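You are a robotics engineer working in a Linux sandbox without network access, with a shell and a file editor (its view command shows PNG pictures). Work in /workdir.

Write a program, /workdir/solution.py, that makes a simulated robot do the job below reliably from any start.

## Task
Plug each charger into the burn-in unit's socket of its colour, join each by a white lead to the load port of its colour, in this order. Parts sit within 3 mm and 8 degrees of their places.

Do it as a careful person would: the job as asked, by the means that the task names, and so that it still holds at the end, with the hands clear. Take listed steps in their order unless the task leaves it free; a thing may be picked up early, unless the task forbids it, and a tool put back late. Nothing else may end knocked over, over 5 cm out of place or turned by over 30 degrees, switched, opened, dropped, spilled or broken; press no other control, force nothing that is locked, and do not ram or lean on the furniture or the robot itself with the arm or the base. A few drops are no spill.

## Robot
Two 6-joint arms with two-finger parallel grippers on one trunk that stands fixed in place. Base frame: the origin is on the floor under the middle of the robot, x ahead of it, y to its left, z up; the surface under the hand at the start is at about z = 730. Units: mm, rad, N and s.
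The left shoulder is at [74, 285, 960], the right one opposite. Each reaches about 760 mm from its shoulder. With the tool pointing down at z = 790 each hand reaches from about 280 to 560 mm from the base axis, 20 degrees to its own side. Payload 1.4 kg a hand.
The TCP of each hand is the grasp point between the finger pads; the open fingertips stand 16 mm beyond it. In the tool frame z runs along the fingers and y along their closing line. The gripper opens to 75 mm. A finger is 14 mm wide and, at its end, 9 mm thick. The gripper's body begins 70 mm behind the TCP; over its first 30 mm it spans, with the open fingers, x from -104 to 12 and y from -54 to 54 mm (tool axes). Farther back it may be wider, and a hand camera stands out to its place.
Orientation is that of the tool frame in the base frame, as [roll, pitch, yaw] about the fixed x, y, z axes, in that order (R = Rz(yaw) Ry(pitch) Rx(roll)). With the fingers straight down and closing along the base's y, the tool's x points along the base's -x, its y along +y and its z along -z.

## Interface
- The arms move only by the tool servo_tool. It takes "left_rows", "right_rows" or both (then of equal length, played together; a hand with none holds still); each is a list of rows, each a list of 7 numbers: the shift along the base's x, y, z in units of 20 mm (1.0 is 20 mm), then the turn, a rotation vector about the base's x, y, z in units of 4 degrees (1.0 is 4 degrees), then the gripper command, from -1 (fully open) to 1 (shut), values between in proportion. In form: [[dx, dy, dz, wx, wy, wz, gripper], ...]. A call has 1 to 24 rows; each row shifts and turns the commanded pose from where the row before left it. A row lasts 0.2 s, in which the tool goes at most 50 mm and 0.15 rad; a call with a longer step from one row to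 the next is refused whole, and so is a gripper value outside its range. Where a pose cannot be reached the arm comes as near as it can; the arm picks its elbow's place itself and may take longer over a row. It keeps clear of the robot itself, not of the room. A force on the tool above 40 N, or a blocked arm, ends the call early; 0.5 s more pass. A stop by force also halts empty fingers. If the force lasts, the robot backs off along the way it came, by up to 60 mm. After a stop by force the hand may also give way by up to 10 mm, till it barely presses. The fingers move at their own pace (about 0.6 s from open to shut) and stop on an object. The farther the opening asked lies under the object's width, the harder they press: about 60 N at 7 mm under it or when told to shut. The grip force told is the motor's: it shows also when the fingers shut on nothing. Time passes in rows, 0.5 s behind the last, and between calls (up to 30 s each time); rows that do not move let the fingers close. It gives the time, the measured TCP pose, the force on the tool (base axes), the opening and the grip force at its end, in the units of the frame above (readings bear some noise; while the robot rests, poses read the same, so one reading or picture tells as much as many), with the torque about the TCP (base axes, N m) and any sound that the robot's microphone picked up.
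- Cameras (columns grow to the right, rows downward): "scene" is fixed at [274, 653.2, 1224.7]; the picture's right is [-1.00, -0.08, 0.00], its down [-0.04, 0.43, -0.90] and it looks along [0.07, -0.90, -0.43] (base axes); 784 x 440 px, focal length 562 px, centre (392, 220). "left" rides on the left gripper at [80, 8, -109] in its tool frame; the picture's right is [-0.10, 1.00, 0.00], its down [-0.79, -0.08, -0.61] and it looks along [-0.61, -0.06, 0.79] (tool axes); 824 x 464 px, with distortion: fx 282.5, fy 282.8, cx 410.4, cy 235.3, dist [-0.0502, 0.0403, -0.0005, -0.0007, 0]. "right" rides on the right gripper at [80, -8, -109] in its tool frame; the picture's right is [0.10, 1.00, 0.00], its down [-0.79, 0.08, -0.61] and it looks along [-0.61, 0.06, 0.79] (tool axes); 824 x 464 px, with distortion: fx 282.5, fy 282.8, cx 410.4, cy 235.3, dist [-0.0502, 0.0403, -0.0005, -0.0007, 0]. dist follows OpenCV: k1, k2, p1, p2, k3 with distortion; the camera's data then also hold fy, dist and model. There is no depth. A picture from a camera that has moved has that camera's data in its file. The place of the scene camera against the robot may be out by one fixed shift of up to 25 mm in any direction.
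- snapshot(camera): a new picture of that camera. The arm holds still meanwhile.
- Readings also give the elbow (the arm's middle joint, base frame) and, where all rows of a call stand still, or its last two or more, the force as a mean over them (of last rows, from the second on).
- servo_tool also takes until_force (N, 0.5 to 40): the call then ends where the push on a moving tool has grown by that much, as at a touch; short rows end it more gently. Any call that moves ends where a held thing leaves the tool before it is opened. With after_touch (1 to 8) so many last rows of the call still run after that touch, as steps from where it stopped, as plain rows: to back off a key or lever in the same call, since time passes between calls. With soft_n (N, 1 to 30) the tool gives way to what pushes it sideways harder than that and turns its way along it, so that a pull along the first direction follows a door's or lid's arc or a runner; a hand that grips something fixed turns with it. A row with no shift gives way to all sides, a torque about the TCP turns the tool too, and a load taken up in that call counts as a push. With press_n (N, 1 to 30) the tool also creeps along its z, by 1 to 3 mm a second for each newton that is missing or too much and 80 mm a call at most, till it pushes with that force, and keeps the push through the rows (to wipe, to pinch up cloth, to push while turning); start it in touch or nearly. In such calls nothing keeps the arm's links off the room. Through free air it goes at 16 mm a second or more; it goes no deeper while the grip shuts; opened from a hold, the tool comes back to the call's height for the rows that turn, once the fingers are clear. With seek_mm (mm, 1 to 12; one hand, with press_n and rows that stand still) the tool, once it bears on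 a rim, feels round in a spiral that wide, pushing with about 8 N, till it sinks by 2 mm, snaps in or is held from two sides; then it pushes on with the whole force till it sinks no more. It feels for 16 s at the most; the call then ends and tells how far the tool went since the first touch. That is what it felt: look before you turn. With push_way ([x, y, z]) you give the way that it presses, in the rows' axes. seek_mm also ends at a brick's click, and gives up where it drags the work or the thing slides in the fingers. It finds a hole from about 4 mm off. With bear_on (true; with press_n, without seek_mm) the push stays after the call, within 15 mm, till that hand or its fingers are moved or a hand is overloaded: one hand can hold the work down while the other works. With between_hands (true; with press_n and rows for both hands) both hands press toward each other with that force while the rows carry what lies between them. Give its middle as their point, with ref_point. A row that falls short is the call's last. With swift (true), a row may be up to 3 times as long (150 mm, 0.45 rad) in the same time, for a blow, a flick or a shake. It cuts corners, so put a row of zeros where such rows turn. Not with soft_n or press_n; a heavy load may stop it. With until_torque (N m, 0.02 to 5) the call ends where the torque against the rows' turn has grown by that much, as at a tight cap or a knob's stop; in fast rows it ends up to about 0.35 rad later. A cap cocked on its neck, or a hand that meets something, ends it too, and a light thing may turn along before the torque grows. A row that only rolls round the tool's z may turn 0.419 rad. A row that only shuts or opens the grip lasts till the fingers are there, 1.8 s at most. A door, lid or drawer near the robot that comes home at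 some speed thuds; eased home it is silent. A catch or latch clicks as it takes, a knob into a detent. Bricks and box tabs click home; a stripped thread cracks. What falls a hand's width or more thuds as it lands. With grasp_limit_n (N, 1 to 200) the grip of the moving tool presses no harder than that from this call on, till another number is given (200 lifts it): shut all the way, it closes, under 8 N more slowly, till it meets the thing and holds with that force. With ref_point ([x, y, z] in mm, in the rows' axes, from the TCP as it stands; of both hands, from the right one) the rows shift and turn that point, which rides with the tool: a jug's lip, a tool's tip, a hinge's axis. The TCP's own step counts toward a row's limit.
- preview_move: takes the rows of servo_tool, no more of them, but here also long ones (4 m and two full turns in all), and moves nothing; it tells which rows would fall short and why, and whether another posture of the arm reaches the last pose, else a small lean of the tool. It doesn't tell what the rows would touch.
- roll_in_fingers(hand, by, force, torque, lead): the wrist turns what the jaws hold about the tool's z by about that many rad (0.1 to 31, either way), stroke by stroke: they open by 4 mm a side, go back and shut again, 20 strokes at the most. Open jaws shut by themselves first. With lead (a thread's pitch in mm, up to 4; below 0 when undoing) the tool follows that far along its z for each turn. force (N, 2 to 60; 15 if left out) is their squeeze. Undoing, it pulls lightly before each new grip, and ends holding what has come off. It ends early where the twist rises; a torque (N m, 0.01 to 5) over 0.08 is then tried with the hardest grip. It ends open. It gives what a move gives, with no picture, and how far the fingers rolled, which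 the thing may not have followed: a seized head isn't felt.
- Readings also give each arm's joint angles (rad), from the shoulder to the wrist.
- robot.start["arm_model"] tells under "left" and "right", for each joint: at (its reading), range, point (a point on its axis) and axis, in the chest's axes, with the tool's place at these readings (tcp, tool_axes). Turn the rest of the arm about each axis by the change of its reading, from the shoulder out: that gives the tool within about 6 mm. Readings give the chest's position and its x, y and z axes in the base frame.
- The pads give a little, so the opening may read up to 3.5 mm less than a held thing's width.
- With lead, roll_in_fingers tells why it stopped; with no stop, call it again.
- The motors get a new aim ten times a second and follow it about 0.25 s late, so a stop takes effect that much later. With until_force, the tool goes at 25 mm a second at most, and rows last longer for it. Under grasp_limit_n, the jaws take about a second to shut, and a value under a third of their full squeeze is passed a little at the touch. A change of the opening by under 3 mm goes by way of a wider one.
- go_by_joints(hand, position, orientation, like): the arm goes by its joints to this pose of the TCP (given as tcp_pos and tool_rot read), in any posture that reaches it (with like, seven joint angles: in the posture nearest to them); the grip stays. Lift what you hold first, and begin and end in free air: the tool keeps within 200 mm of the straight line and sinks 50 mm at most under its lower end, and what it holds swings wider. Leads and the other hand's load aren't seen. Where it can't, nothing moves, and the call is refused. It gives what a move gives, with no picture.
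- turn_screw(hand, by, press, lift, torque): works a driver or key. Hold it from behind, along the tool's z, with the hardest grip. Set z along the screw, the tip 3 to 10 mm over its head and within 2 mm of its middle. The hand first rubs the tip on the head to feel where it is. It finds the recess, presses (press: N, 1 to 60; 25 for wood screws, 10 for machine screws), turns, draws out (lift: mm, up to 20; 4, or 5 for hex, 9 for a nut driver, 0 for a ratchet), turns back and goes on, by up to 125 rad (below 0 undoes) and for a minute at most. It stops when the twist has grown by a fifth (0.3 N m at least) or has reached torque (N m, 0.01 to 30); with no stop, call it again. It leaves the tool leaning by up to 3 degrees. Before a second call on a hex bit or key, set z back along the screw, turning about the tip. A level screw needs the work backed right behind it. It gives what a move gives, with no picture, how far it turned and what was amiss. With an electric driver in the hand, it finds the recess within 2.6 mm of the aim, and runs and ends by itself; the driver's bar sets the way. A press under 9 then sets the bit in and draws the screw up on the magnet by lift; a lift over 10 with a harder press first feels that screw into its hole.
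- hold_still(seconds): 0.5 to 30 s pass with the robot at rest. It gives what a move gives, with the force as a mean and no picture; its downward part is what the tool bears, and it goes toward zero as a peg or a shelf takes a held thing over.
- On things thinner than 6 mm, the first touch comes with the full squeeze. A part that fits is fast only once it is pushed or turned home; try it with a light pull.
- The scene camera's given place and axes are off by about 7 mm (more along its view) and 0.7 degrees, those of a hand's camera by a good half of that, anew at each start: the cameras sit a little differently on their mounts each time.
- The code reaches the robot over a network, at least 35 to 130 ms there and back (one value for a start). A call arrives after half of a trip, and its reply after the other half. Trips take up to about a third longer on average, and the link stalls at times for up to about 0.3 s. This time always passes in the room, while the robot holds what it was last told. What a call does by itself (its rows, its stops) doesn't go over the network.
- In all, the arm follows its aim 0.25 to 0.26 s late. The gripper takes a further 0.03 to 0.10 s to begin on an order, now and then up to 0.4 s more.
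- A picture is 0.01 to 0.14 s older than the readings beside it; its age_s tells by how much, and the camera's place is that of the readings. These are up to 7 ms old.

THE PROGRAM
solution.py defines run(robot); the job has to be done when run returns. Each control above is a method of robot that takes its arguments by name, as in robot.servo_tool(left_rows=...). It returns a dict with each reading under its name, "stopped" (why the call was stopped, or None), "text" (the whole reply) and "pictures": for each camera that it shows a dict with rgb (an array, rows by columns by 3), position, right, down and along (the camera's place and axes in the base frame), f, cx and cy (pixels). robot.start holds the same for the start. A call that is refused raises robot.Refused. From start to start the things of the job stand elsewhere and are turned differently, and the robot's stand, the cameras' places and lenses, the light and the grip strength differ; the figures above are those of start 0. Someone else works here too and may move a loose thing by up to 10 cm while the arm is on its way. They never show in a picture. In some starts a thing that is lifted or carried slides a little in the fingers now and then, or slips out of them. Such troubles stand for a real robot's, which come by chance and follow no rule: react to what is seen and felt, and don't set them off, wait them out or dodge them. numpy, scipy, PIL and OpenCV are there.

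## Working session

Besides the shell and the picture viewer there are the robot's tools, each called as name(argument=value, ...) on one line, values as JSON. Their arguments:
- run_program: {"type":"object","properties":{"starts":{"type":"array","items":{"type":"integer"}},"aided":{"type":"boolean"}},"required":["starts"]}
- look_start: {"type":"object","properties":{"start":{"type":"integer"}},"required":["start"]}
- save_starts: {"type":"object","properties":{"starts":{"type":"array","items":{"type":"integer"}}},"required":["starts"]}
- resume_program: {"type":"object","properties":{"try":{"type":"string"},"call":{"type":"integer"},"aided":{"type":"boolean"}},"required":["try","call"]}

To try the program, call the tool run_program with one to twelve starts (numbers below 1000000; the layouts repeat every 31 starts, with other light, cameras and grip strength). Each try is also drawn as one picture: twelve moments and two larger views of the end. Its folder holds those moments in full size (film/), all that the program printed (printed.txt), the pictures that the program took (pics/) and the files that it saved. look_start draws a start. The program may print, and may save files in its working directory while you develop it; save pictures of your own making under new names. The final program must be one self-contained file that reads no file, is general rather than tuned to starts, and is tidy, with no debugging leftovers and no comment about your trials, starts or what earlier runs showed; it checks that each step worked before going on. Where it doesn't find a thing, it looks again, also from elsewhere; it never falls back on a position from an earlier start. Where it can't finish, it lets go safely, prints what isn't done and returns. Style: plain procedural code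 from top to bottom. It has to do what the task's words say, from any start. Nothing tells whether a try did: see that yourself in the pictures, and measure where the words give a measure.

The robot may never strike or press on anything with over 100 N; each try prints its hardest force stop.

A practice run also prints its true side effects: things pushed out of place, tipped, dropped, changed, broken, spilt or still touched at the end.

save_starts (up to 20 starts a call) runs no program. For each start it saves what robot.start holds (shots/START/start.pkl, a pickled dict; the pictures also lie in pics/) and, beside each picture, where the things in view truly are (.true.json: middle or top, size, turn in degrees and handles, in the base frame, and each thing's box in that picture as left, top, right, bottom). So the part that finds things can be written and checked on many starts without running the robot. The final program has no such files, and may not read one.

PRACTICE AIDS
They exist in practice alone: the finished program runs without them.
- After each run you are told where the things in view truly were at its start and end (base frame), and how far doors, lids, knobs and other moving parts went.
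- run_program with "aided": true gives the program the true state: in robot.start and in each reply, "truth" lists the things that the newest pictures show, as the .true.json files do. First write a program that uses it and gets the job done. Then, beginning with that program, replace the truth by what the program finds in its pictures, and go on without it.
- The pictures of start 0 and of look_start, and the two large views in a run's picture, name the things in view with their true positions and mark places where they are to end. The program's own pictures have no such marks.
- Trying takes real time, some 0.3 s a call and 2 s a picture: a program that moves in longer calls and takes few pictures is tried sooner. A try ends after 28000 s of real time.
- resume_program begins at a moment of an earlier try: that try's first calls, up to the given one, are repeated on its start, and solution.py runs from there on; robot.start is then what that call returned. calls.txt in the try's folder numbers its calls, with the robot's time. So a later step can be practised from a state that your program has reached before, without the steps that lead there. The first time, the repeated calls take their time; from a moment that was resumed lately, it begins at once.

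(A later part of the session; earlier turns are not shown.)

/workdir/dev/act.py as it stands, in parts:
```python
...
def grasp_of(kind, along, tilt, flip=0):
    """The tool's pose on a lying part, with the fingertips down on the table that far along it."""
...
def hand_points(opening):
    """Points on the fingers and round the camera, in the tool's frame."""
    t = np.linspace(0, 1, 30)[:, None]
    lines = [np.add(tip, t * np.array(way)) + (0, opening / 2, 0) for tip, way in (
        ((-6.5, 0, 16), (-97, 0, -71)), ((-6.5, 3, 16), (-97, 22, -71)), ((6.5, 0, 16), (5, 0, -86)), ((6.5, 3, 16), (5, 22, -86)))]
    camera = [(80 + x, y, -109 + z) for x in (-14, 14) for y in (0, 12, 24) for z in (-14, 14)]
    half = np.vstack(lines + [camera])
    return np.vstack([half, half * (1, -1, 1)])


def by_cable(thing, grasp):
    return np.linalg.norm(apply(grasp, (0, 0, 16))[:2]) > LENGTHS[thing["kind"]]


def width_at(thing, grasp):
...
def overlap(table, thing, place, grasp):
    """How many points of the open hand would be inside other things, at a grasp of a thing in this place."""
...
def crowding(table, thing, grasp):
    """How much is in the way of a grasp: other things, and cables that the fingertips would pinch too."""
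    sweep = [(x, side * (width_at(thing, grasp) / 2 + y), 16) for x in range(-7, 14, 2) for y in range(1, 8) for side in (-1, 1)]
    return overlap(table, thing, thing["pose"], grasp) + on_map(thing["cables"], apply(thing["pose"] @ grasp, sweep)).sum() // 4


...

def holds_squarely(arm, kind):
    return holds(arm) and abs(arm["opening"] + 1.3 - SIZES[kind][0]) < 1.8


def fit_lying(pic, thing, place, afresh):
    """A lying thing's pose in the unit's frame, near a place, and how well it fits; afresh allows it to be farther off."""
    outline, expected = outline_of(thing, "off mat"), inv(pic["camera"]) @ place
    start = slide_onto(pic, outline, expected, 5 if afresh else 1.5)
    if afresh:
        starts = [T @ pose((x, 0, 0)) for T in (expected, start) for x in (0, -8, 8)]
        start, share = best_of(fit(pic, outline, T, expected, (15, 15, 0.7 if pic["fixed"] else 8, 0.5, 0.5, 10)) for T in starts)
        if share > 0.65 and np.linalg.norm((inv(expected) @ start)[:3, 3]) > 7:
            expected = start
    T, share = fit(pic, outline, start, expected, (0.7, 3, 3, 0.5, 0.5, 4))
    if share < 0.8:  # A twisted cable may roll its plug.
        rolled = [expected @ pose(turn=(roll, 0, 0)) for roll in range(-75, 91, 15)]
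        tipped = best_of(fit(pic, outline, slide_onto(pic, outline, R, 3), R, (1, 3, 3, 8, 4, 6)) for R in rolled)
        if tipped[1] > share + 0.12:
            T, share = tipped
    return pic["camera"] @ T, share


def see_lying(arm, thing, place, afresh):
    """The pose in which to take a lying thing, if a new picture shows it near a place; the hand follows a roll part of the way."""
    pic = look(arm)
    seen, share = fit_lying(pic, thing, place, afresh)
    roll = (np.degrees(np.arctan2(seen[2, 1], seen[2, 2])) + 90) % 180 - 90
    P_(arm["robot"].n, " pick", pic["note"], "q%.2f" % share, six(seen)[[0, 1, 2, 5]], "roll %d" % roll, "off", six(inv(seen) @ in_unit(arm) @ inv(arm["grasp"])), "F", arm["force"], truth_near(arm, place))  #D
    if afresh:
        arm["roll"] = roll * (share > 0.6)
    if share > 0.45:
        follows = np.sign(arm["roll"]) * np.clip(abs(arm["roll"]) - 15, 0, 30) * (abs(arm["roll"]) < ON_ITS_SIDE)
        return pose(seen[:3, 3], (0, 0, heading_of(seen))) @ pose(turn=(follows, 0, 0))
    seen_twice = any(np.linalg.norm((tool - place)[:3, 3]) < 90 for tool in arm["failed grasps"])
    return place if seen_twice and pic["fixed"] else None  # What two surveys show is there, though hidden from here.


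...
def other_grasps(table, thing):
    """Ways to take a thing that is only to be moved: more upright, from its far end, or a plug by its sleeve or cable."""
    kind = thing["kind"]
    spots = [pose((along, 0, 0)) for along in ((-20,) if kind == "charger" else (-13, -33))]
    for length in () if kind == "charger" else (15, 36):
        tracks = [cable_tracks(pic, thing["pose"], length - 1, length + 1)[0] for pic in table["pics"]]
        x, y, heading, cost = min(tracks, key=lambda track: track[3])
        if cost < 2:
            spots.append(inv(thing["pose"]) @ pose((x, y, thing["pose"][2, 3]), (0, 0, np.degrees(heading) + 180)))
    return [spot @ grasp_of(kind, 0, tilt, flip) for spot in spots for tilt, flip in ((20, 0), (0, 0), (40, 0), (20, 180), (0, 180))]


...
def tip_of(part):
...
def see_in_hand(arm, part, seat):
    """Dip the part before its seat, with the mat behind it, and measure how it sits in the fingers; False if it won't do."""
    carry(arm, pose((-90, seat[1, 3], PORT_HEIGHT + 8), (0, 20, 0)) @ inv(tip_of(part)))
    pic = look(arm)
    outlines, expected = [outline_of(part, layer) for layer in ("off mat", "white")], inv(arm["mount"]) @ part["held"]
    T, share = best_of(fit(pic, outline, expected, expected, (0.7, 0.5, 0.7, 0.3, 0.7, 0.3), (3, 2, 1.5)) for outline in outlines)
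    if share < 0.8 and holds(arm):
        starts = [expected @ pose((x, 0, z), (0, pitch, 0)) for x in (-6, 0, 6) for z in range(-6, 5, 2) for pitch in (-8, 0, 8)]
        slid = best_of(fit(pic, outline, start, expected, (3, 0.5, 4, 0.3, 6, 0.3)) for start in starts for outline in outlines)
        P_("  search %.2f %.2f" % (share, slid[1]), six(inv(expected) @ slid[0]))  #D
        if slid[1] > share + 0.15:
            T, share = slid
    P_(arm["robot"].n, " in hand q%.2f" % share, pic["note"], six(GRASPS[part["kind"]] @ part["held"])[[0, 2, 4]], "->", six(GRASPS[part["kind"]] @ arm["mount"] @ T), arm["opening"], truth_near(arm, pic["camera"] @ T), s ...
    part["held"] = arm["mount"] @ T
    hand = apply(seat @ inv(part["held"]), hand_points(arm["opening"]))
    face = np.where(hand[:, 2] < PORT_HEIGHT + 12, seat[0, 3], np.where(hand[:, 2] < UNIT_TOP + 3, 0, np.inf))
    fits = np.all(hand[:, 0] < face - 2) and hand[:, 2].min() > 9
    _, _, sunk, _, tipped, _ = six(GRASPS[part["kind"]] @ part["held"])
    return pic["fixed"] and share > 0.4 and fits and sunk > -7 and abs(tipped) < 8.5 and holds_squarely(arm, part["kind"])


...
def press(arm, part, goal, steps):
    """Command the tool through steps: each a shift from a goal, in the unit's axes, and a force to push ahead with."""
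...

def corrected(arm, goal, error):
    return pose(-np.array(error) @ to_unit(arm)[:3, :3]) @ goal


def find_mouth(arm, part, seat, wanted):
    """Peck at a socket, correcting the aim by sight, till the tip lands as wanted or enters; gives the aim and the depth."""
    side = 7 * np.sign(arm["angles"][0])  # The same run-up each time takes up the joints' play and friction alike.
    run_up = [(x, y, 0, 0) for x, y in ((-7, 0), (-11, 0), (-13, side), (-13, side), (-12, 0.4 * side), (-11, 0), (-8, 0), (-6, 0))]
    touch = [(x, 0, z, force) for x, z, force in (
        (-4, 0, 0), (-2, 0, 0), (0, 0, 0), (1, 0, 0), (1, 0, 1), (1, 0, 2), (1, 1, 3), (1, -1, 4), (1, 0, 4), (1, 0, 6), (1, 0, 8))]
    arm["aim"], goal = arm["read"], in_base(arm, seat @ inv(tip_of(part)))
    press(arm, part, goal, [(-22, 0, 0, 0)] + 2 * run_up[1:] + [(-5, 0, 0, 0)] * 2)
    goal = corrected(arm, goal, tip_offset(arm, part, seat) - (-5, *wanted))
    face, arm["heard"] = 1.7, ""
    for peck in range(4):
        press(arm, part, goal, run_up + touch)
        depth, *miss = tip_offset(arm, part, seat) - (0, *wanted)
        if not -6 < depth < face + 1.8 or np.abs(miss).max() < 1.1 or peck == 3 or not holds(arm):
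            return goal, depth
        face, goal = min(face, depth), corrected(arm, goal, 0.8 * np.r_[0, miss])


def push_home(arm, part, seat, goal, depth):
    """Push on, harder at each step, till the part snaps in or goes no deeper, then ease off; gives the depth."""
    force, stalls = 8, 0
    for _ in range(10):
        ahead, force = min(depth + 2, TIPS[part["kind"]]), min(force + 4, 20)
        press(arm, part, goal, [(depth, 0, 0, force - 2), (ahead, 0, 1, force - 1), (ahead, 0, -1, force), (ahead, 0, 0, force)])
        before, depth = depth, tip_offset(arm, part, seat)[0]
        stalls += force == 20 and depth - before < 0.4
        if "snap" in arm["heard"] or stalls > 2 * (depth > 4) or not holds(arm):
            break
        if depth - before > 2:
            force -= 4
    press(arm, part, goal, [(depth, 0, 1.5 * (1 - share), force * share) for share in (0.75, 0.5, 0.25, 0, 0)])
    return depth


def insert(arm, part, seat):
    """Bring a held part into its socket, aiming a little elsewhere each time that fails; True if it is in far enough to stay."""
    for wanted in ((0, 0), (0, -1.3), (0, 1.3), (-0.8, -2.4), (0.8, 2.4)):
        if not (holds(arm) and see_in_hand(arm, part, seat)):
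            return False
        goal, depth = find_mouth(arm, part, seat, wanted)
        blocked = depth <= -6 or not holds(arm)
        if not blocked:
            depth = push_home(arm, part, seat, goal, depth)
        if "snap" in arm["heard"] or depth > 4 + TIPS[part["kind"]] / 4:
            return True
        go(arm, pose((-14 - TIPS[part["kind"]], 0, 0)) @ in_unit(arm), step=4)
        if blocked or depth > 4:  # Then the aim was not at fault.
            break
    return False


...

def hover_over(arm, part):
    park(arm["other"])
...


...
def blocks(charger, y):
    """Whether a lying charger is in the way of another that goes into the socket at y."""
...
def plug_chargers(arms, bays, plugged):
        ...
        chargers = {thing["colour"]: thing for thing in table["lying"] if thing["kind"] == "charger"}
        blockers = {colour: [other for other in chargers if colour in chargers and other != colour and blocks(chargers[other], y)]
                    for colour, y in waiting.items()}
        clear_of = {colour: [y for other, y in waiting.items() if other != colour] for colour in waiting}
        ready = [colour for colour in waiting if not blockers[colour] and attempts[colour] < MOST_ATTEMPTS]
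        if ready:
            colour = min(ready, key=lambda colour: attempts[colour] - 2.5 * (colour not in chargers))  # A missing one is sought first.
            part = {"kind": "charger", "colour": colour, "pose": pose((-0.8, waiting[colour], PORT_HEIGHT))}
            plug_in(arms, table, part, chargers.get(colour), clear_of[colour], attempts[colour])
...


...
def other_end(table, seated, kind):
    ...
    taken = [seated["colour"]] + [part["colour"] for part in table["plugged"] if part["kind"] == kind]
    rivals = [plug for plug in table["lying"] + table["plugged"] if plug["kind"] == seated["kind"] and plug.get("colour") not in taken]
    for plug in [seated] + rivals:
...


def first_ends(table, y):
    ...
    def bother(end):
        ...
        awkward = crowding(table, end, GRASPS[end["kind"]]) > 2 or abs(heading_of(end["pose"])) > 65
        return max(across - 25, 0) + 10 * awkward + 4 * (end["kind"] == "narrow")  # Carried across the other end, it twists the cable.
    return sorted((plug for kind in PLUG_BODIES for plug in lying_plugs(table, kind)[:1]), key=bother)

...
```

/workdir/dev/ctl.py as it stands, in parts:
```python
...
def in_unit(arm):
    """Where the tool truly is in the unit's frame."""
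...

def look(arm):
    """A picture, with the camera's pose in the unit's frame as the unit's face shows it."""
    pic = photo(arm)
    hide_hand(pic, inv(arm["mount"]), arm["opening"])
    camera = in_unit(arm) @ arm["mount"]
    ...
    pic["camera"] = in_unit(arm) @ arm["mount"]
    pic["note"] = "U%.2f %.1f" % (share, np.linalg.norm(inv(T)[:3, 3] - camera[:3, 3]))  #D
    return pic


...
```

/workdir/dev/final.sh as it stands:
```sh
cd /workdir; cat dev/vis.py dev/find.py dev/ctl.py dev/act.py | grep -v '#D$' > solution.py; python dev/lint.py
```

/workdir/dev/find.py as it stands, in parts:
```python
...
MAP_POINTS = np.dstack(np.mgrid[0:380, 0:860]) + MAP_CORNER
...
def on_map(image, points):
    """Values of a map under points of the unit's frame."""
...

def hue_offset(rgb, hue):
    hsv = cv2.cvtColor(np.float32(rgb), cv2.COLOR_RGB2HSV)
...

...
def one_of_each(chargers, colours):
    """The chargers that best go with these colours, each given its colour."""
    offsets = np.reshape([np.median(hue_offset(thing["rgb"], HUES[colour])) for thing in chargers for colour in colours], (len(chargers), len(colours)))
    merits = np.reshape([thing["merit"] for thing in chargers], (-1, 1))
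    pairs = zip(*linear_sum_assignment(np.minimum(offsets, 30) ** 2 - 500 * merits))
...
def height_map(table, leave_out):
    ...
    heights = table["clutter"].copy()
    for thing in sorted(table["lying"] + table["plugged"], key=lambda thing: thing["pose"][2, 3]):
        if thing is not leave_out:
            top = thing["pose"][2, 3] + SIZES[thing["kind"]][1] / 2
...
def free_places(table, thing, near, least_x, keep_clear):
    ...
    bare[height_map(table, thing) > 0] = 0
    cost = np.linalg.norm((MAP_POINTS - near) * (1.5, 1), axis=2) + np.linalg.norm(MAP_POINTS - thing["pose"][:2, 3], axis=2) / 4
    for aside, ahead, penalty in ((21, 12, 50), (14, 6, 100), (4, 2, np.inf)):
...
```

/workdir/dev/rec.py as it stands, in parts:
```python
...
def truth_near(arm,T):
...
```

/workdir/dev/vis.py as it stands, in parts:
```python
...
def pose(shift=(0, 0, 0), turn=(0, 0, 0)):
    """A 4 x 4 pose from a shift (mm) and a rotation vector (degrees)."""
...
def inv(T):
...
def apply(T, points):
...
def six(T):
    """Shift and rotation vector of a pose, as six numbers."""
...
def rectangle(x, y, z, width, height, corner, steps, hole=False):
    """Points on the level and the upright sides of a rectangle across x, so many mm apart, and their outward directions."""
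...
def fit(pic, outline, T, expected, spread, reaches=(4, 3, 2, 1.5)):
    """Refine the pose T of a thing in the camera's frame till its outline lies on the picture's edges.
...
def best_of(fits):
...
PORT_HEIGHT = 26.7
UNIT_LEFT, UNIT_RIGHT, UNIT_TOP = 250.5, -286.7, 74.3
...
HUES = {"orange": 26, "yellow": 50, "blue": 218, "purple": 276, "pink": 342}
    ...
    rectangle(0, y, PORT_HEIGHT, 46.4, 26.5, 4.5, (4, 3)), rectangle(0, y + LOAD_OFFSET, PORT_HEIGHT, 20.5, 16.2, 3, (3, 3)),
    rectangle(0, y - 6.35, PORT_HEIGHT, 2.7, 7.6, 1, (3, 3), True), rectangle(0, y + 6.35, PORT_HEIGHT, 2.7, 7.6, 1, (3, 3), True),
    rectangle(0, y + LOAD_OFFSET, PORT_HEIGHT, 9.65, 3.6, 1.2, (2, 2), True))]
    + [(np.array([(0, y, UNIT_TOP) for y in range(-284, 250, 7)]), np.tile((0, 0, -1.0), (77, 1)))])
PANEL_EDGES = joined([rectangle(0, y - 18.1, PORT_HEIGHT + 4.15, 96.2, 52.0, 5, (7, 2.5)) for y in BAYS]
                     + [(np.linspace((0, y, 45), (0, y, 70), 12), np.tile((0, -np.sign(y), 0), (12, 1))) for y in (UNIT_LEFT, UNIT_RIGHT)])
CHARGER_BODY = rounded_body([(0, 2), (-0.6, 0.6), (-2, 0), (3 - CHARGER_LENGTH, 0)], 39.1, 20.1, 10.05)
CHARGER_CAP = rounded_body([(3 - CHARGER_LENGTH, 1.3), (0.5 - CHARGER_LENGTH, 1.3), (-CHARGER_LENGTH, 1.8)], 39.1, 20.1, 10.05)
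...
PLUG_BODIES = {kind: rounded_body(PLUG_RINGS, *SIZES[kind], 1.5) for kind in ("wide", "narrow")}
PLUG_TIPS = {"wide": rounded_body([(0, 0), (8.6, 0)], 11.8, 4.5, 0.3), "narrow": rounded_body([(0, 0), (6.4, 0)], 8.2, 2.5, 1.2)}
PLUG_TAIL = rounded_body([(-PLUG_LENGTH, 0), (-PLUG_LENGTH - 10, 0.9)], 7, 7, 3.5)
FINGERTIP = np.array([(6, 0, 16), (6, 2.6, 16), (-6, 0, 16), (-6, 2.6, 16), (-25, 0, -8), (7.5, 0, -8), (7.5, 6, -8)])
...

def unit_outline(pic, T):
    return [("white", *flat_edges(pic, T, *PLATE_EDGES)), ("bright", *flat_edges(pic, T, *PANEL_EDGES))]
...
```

```bash
cd /workdir
python - <<'EOF'
def sub(f,a,b):
    s=open(f).read(); assert s.count(a)==1,(f,a,s.count(a)); open(f,'w').write(s.replace(a,b))
A,C,F,V='dev/act.py','dev/ctl.py','dev/find.py','dev/vis.py'
def doc(f,name,text):
    s=open(f).read(); i=s.index('\ndef %s('%name); j=s.index(':\n',i)+2
    open(f,'w').write(s[:j]+'    """%s"""\n'%text+s[j:])
sub(V,'''    rectangle(0, y - 6.35, PORT_HEIGHT, 2.7, 7.6, 1, (3, 3), True), rectangle(0, y + 6.35, PORT_HEIGHT, 2.7, 7.6, 1, (3, 3), True),
''','''    rectangle(0, y - 6.35, PORT_HEIGHT, 2.7, 7.6, 1, (3, 3), True),
    rectangle(0, y + 6.35, PORT_HEIGHT, 2.7, 7.6, 1, (3, 3), True),
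''')
sub(V,'''np.tile((0, -np.sign(y), 0), (12, 1))) for y in (UNIT_LEFT, UNIT_RIGHT)])''','''np.tile((0, -np.sign(y), 0), (12, 1)))
                        for y in (UNIT_LEFT, UNIT_RIGHT)])''')
sub(V,'''11.8, 4.5, 0.3), "narrow"''','''11.8, 4.5, 0.3),
             "narrow"''')
sub(F,'''    offsets = np.reshape([np.median(hue_offset(thing["rgb"], HUES[colour])) for thing in chargers for colour in colours], (len(chargers), len(colours)))
''','''    offsets = [np.median(hue_offset(thing["rgb"], HUES[colour])) for thing in chargers for colour in colours]
    offsets = np.reshape(offsets, (len(chargers), len(colours)))
''')
sub(F,'''axis=2) + np.linalg.norm(MAP_POINTS - thing["pose"][:2, 3], axis=2) / 4''','''axis=2)
    cost += np.linalg.norm(MAP_POINTS - thing["pose"][:2, 3], axis=2) / 4''')
sub(A,'''((-6.5, 3, 16), (-97, 22, -71)), ((6.5''','''((-6.5, 3, 16), (-97, 22, -71)),
        ((6.5''')
sub(A,'''    sweep = [(x, side * (width_at(thing, grasp) / 2 + y), 16) for x in range(-7, 14, 2) for y in range(1, 8) for side in (-1, 1)]
    return overlap(table, thing, thing["pose"], grasp) + on_map(thing["cables"], apply(thing["pose"] @ grasp, sweep)).sum() // 4
''','''    place, width = thing["pose"], width_at(thing, grasp)
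    sweep = [(x, side * (width / 2 + y), 16) for x in range(-7, 14, 2) for y in range(1, 8) for side in (-1, 1)]
    return overlap(table, thing, place, grasp) + on_map(thing["cables"], apply(place @ grasp, sweep)).sum() // 4
''')
sub(A,'''        start, share = best_of(fit(pic, outline, T, expected, (15, 15, 0.7 if pic["fixed"] else 8, 0.5, 0.5, 10)) for T in starts)
''','''        spread = (15, 15, 0.7 if pic["fixed"] else 8, 0.5, 0.5, 10)
        start, share = best_of(fit(pic, outline, T, expected, spread) for T in starts)
''')
sub(A,'''"""The pose in which to take a lying thing, if a new picture shows it near a place; the hand follows a roll part of the way."""''','''"""The pose in which to take a lying thing, if a new picture shows it near a place; it follows a roll in part."""''')
sub(A,'''    return [spot @ grasp_of(kind, 0, tilt, flip) for spot in spots for tilt, flip in ((20, 0), (0, 0), (40, 0), (20, 180), (0, 180))]
''','''    stances = ((20, 0), (0, 0), (40, 0), (20, 180), (0, 180))
    return [spot @ grasp_of(kind, 0, tilt, flip) for spot in spots for tilt, flip in stances]
''')
sub(A,'''    T, share = best_of(fit(pic, outline, expected, expected, (0.7, 0.5, 0.7, 0.3, 0.7, 0.3), (3, 2, 1.5)) for outline in outlines)
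''','''    spread = (0.7, 0.5, 0.7, 0.3, 0.7, 0.3)
    T, share = best_of(fit(pic, outline, expected, expected, spread, (3, 2, 1.5)) for outline in outlines)
''')
sub(A,'''        starts = [expected @ pose((x, 0, z), (0, pitch, 0)) for x in (-6, 0, 6) for z in range(-6, 5, 2) for pitch in (-8, 0, 8)]
''','''        starts = [expected @ pose((x, 0, z), (0, pitch, 0))
                  for x in (-6, 0, 6) for z in range(-6, 5, 2) for pitch in (-8, 0, 8)]
''')
sub(A,'''    run_up = [(x, y, 0, 0) for x, y in ((-7, 0), (-11, 0), (-13, side), (-13, side), (-12, 0.4 * side), (-11, 0), (-8, 0), (-6, 0))]
    touch = [(x, 0, z, force) for x, z, force in (
        (-4, 0, 0), (-2, 0, 0), (0, 0, 0), (1, 0, 0), (1, 0, 1), (1, 0, 2), (1, 1, 3), (1, -1, 4), (1, 0, 4), (1, 0, 6), (1, 0, 8))]
''','''    run_up = [(x, y, 0, 0) for x, y in (
        (-7, 0), (-11, 0), (-13, side), (-13, side), (-12, 0.4 * side), (-11, 0), (-8, 0), (-6, 0))]
    touch = [(x, 0, 0, 0) for x in (-4, -2, 0, 1)]
    touch += [(1, 0, z, force) for z, force in ((0, 1), (0, 2), (1, 3), (-1, 4), (0, 4), (0, 6), (0, 8))]
''')
sub(A,'''        press(arm, part, goal, [(depth, 0, 0, force - 2), (ahead, 0, 1, force - 1), (ahead, 0, -1, force), (ahead, 0, 0, force)])
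''','''        wiggle = [(depth, 0, 0, force - 2), (ahead, 0, 1, force - 1), (ahead, 0, -1, force), (ahead, 0, 0, force)]
        press(arm, part, goal, wiggle)
''')
sub(A,'''"""Bring a held part into its socket, aiming a little elsewhere each time that fails; True if it is in far enough to stay."""''','''"""Bring a held part into its socket, aiming a little elsewhere after a miss; True if it is in far enough to stay."""''')
sub(A,'''        blockers = {colour: [other for other in chargers if colour in chargers and other != colour and blocks(chargers[other], y)]
                    for colour, y in waiting.items()}
''','''        blockers = {colour: [other for other in chargers if other != colour and blocks(chargers[other], y)]
                    if colour in chargers else [] for colour, y in waiting.items()}
''')
sub(A,'''        if ready:
            colour = min(ready, key=lambda colour: attempts[colour] - 2.5 * (colour not in chargers))  # A missing one is sought first.
''','''        if ready:  # A missing one is sought first.
            colour = min(ready, key=lambda colour: attempts[colour] - 2.5 * (colour not in chargers))
''')
sub(A,'''table["lying"] + table["plugged"] if plug["kind"] == seated["kind"] and''','''table["lying"] + table["plugged"]
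              if plug["kind"] == seated["kind"] and''')
sub(A,'''        return max(across - 25, 0) + 10 * awkward + 4 * (end["kind"] == "narrow")  # Carried across the other end, it twists the cable.
''','''        twist = max(across - 25, 0)  # Carried across the other end, it twists the cable.
        return twist + 10 * awkward + 4 * (end["kind"] == "narrow")
''')
sub(A,'''    pic = look(arm)
    e = six(inv(seat) @ in_unit(arm) @ tip_of(part))
    P_(arm["robot"].n, "  tip", pic["note"], e, "F", arm["force"], truth_near(arm, seat), arm["heard"])  #D
    return e[:3]
''','''    look(arm)
    P_(arm["robot"].n, "  tip", arm["note"], six(inv(seat) @ in_unit(arm) @ tip_of(part)), "F", arm["force"], truth_near(arm, seat), arm["heard"])  #D
    return (inv(seat) @ in_unit(arm) @ tip_of(part))[:3, 3]
''')
sub(C,'''    pic["note"] = "U''','''    arm["note"] = pic["note"] = "U''')
doc(V,'moved','A pose shifted and turned about its own origin by six numbers, in the outer frame\'s axes.')
doc(V,'unit_outline','An outline gives, for a pose in the camera\'s frame, its edges: layer, points and outward directions.')
doc(F,'is_sure','Whether a find fits its picture well enough to be relied on.')
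doc(F,'hue_offset','How many degrees colours are from a hue; greys are far from all.')
doc(C,'new_arm','All that is known about one arm.')
doc(C,'park','Bring the hand up and to its own side, out of the other\'s way.')
doc(A,'by_cable','Whether a grasp takes a plug behind its body, by the sleeve or the cable.')
doc(A,'holds_squarely','Whether the opening tells that the fingers hold a part by its two sides.')
doc(A,'let_go','Open the fingers and draw them back and up.')
doc(A,'corrected','An aim in the base frame, less an error that was seen in the unit\'s axes.')
doc(A,'hover_over','Bring the open hand over the place of a part in its socket.')
doc(A,'do_job','The chargers, then the leads, then a look at all of it; whatever is not home is done again.')
EOF
bash dev/final.sh; awk 'length>128{print NR": "$0}' solution.py; sed -n '1,12p;1225,1400p' solution.py
```

```text
unused top ['run']
unused in in_reach {None}
1401 lines; longest 128 over 130: 0 over 120: 32
no docstring: ['inv', 'apply', 'raised', 'heading_of', 'unit_length', 'paint', 'hide_hand', 'best_of', 'joined', 'charger_outline', 'plug_outline', 'outline_of', 'finger_outline', 'lying', 'middle_of', 'paint_thing', 'take_readings', 'row_between', 'set_opening', 'holds', 'photo', 'width_at', 'tip_of', 'run']
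"""Plug five chargers into the burn-in unit, then join each by a lead to the load port of its colour.

The arms' readings are too coarse for the sockets, so every hand picture is fitted to the unit's face, and the work
is done in the unit's frame: the origin on the table under the middle socket, x into the unit, y to the left, z up.
A part's own frame has its origin at the front of its body and x along its tip. Lengths are in mm, angles in degrees.
"""
import cv2
import numpy as np
from scipy.optimize import linear_sum_assignment
from scipy.spatial.transform import Rotation

# ---------------------------------------------------------------- poses
    return None


def plug_in(arms, table, part, thing, keep_clear, attempt):
    """One go at seating a part, which stands loose in its socket or lies as this thing; notes it as plugged once it is home."""
    arm, seen, firm = arms_for(arms, part["pose"])[0], None, False
    if seated_pose(table["pics"], part) is not None:
        hover_over(arm, part)
        seen = check_socket(arm, part)
    if seen is None:
        arm = thing and fetch(arms, table, thing, part["pose"], keep_clear, attempt)
        if arm is None:
            return
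        firm = "snap" in arm["heard"]
        let_go(arm)
        seen = check_socket(arm, part)
    if seen is not None and not (firm and is_home(seen, part)):
        firm = push_again(arm, part, seen)
        seen = check_socket(arm, part)
    if firm and is_home(seen, part):
        arm["plugged"][part["colour"], part["kind"]] = dict(part, pose=seen)

# ---------------------------------------------------------------- the job

TIME_LIMIT = 7200.0
MOST_ATTEMPTS = 12


def blocks(charger, y):
    """Whether a lying charger is in the way of another that goes into the socket at y."""
    corners = apply(charger["pose"], [(x, side, 0) for x in (0, -CHARGER_LENGTH) for side in (-17, 17)])
    return corners[:, 0].max() > -95 and corners[:, 1].min() < y + 28 and corners[:, 1].max() > y - 28


def look_over(arms, bays, plugged, thorough):
    """Survey the table; if thorough, also strike out the plugged parts that are no longer home."""
    if arms["right"]["time"] > TIME_LIMIT:
        raise TimeoutError("it has taken too long")
    pics = survey(arms, thorough)
    for (colour, kind), part in reversed(list(plugged.items())) if thorough else []:
        covered = kind == "charger" and (colour, "wide") in plugged
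        if not covered and not is_home(seated_pose(pics, part), part):
            arm = arms_for(arms, part["pose"])[0]
            hover_over(arm, part)
            if not is_home(check_socket(arm, part), part):
                del plugged[colour, kind]
    loose = [colour for colour in bays if (colour, "charger") not in plugged]
    return read_table(pics, loose, list(plugged.values()))


def plug_chargers(arms, bays, plugged):
    """Plug in the chargers, first moving any that lie before another's socket."""
    attempts = dict.fromkeys(bays, 0)
    for _ in range(5 * MOST_ATTEMPTS):
        waiting = {colour: y for colour, y in bays.items() if (colour, "charger") not in plugged}
        if all(attempts[colour] >= MOST_ATTEMPTS for colour in waiting):
            return
        table = look_over(arms, bays, plugged, any(attempts[colour] > 1 for colour in waiting))
        chargers = {thing["colour"]: thing for thing in table["lying"] if thing["kind"] == "charger"}
        blockers = {colour: [other for other in chargers if other != colour and blocks(chargers[other], y)]
                    if colour in chargers else [] for colour, y in waiting.items()}
        clear_of = {colour: [y for other, y in waiting.items() if other != colour] for colour in waiting}
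        ready = [colour for colour in waiting if not blockers[colour] and attempts[colour] < MOST_ATTEMPTS]
        if ready:  # A missing one is sought first.
            colour = min(ready, key=lambda colour: attempts[colour] - 2.5 * (colour not in chargers))
            part = {"kind": "charger", "colour": colour, "pose": pose((-0.8, waiting[colour], PORT_HEIGHT))}
            plug_in(arms, table, part, chargers.get(colour), clear_of[colour], attempts[colour])
            attempts[colour] += 1
            continue
        places = {colour: places_for(arms, table, chargers[colour], waiting[colour], clear_of[colour])
                  for others in blockers.values() for colour in others}
        for colour in sorted((colour for colour in places if places[colour]), key=lambda colour: places[colour][0][0]):
            if set_aside(arms, table, chargers[colour], places[colour]):
                break


def lying_plugs(table, kind):
    """The lying plugs of a kind, from right to left."""
    return sorted((thing for thing in table["lying"] if thing["kind"] == kind), key=lambda thing: thing["pose"][1, 3])


def other_end(table, seated, kind):
    """The lying plug of a kind that the cable from a seated one runs to, or None."""
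    ends, costs = lying_plugs(table, kind), []
    taken = [seated["colour"]] + [part["colour"] for part in table["plugged"] if part["kind"] == kind]
    rivals = [plug for plug in table["lying"] + table["plugged"]
              if plug["kind"] == seated["kind"] and plug.get("colour") not in taken]
    for plug in [seated] + rivals:
        tracks = [cable_tracks(pic, plug["pose"]) for pic in table["pics"]]
        costs.append([min(20, *[lead_cost(track, end["pose"]) for track in tracks]) for end in ends])
    pairs = dict(zip(*linear_sum_assignment(costs)))
    traced = [costs[start][end] < 20 for start, end in pairs.items()]
    if 0 in pairs and (traced[0] or len(ends) == len(costs) and all(traced[1:])):
        return ends[pairs[0]]
    tracks = [cable_tracks(pic, seated["pose"]) for pic in table["pics"]]
    for plug in lying_plugs(table, seated["kind"]) + table["doubtful"]:  # A tipped plug is easily mistaken.
        if min(lead_cost(track, plug["pose"]) for track in tracks) < 13:
            plug["kind"] = kind
            return plug
    return None


def first_ends(table, y):
    """The ends of the rightmost lying lead, the one that had better go first to the bay at y in front."""
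    def bother(end):
        across = end["pose"][1, 3] - y if end["kind"] == "wide" else y + LOAD_OFFSET - end["pose"][1, 3]
        awkward = crowding(table, end, GRASPS[end["kind"]]) > 2 or abs(heading_of(end["pose"])) > 65
        twist = max(across - 25, 0)  # Carried across the other end, it twists the cable.
        return twist + 10 * awkward + 4 * (end["kind"] == "narrow")
    return sorted((plug for kind in PLUG_BODIES for plug in lying_plugs(table, kind)[:1]), key=bother)


def join_bay(arms, bays, plugged, colour):
    """Run a lead from a plugged-in charger to its load port."""
    attempts = {"wide": 0, "narrow": 0}
    while (colour, "charger") in plugged:
        kinds = [kind for kind in attempts if (colour, kind) not in plugged]
        tried = sum(attempts[kind] for kind in kinds)
        if not kinds or tried >= MOST_ATTEMPTS:
            return
        seats = {"wide": plugged[colour, "charger"]["pose"] @ pose((-CHARGER_LENGTH, 0, 0)),
                 "narrow": pose((-0.8, bays[colour] + LOAD_OFFSET, PORT_HEIGHT))}
        before = len(plugged)
        table = look_over(arms, bays, plugged, tried > 1)
        if len(plugged) < before:
            continue
        if len(kinds) == 2:
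            ends = first_ends(table, bays[colour])
            plug = ends[-1 if tried // 4 == 1 else 0] if ends else None
            kind = plug["kind"] if plug else kinds[tried % 2]
        else:
            kind = kinds[0]
            plug = other_end(table, plugged[colour, "wide" if kind == "narrow" else "narrow"], kind)
        plug_in(arms, table, {"kind": kind, "colour": colour, "pose": seats[kind]}, plug, [], attempts[kind])
        attempts[kind] += 1


def do_job(arms, plugged):
    """The chargers, then the leads, then a look at all of it; whatever is not home is done again."""
    for arm in arms.values():
        park(arm["other"])
        pic = get_bearings(arm)
        if pic is None:
            print("The burn-in unit was not found.")
            return
    bays = dict(zip(bay_colours(pic), BAYS))
    for _ in range(3):
        plug_chargers(arms, bays, plugged)
        for colour in reversed(bays):
            join_bay(arms, bays, plugged, colour)
        look_over(arms, bays, plugged, True)
        if len(plugged) == 3 * len(bays):
            return


def run(robot):
    plugged = {}
    arms = {name: new_arm(robot, name, plugged) for name in ("left", "right")}
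    arms["left"]["other"], arms["right"]["other"] = arms["right"], arms["left"]
    try:
        do_job(arms, plugged)
    except Exception as error:
        print("The work was broken off:", error)
    for arm in sorted(arms.values(), key=holds, reverse=True):
        if holds(arm):
            x, _, z = in_unit(arm)[:3, 3]
            go(arm, pose((min(0, -110 - x), 0, 0)) @ in_unit(arm), step=10)
            lay_down(arm, raised(in_unit(arm), 15 - z))
        park(arm)
    for colour in HUES:
        if (colour, "charger") not in plugged:
            print(f"Not done: the {colour} charger is not plugged in.")
        if (colour, "wide") not in plugged or (colour, "narrow") not in plugged:
            print(f"Not done: the {colour} charger is not joined to its load port.")
    if len(plugged) == 3 * len(HUES):
        print("All five chargers are plugged in and joined to their load ports.")
```

```bash
cd /workdir; cp solution.py dev/old/solution22.py; for f in vis find ctl act; do cp dev/$f.py dev/old/${f}22.py; done; md5sum solution.py
```

```text
a7910c1cc5d8bb28137382486c236c3e  solution.py
```

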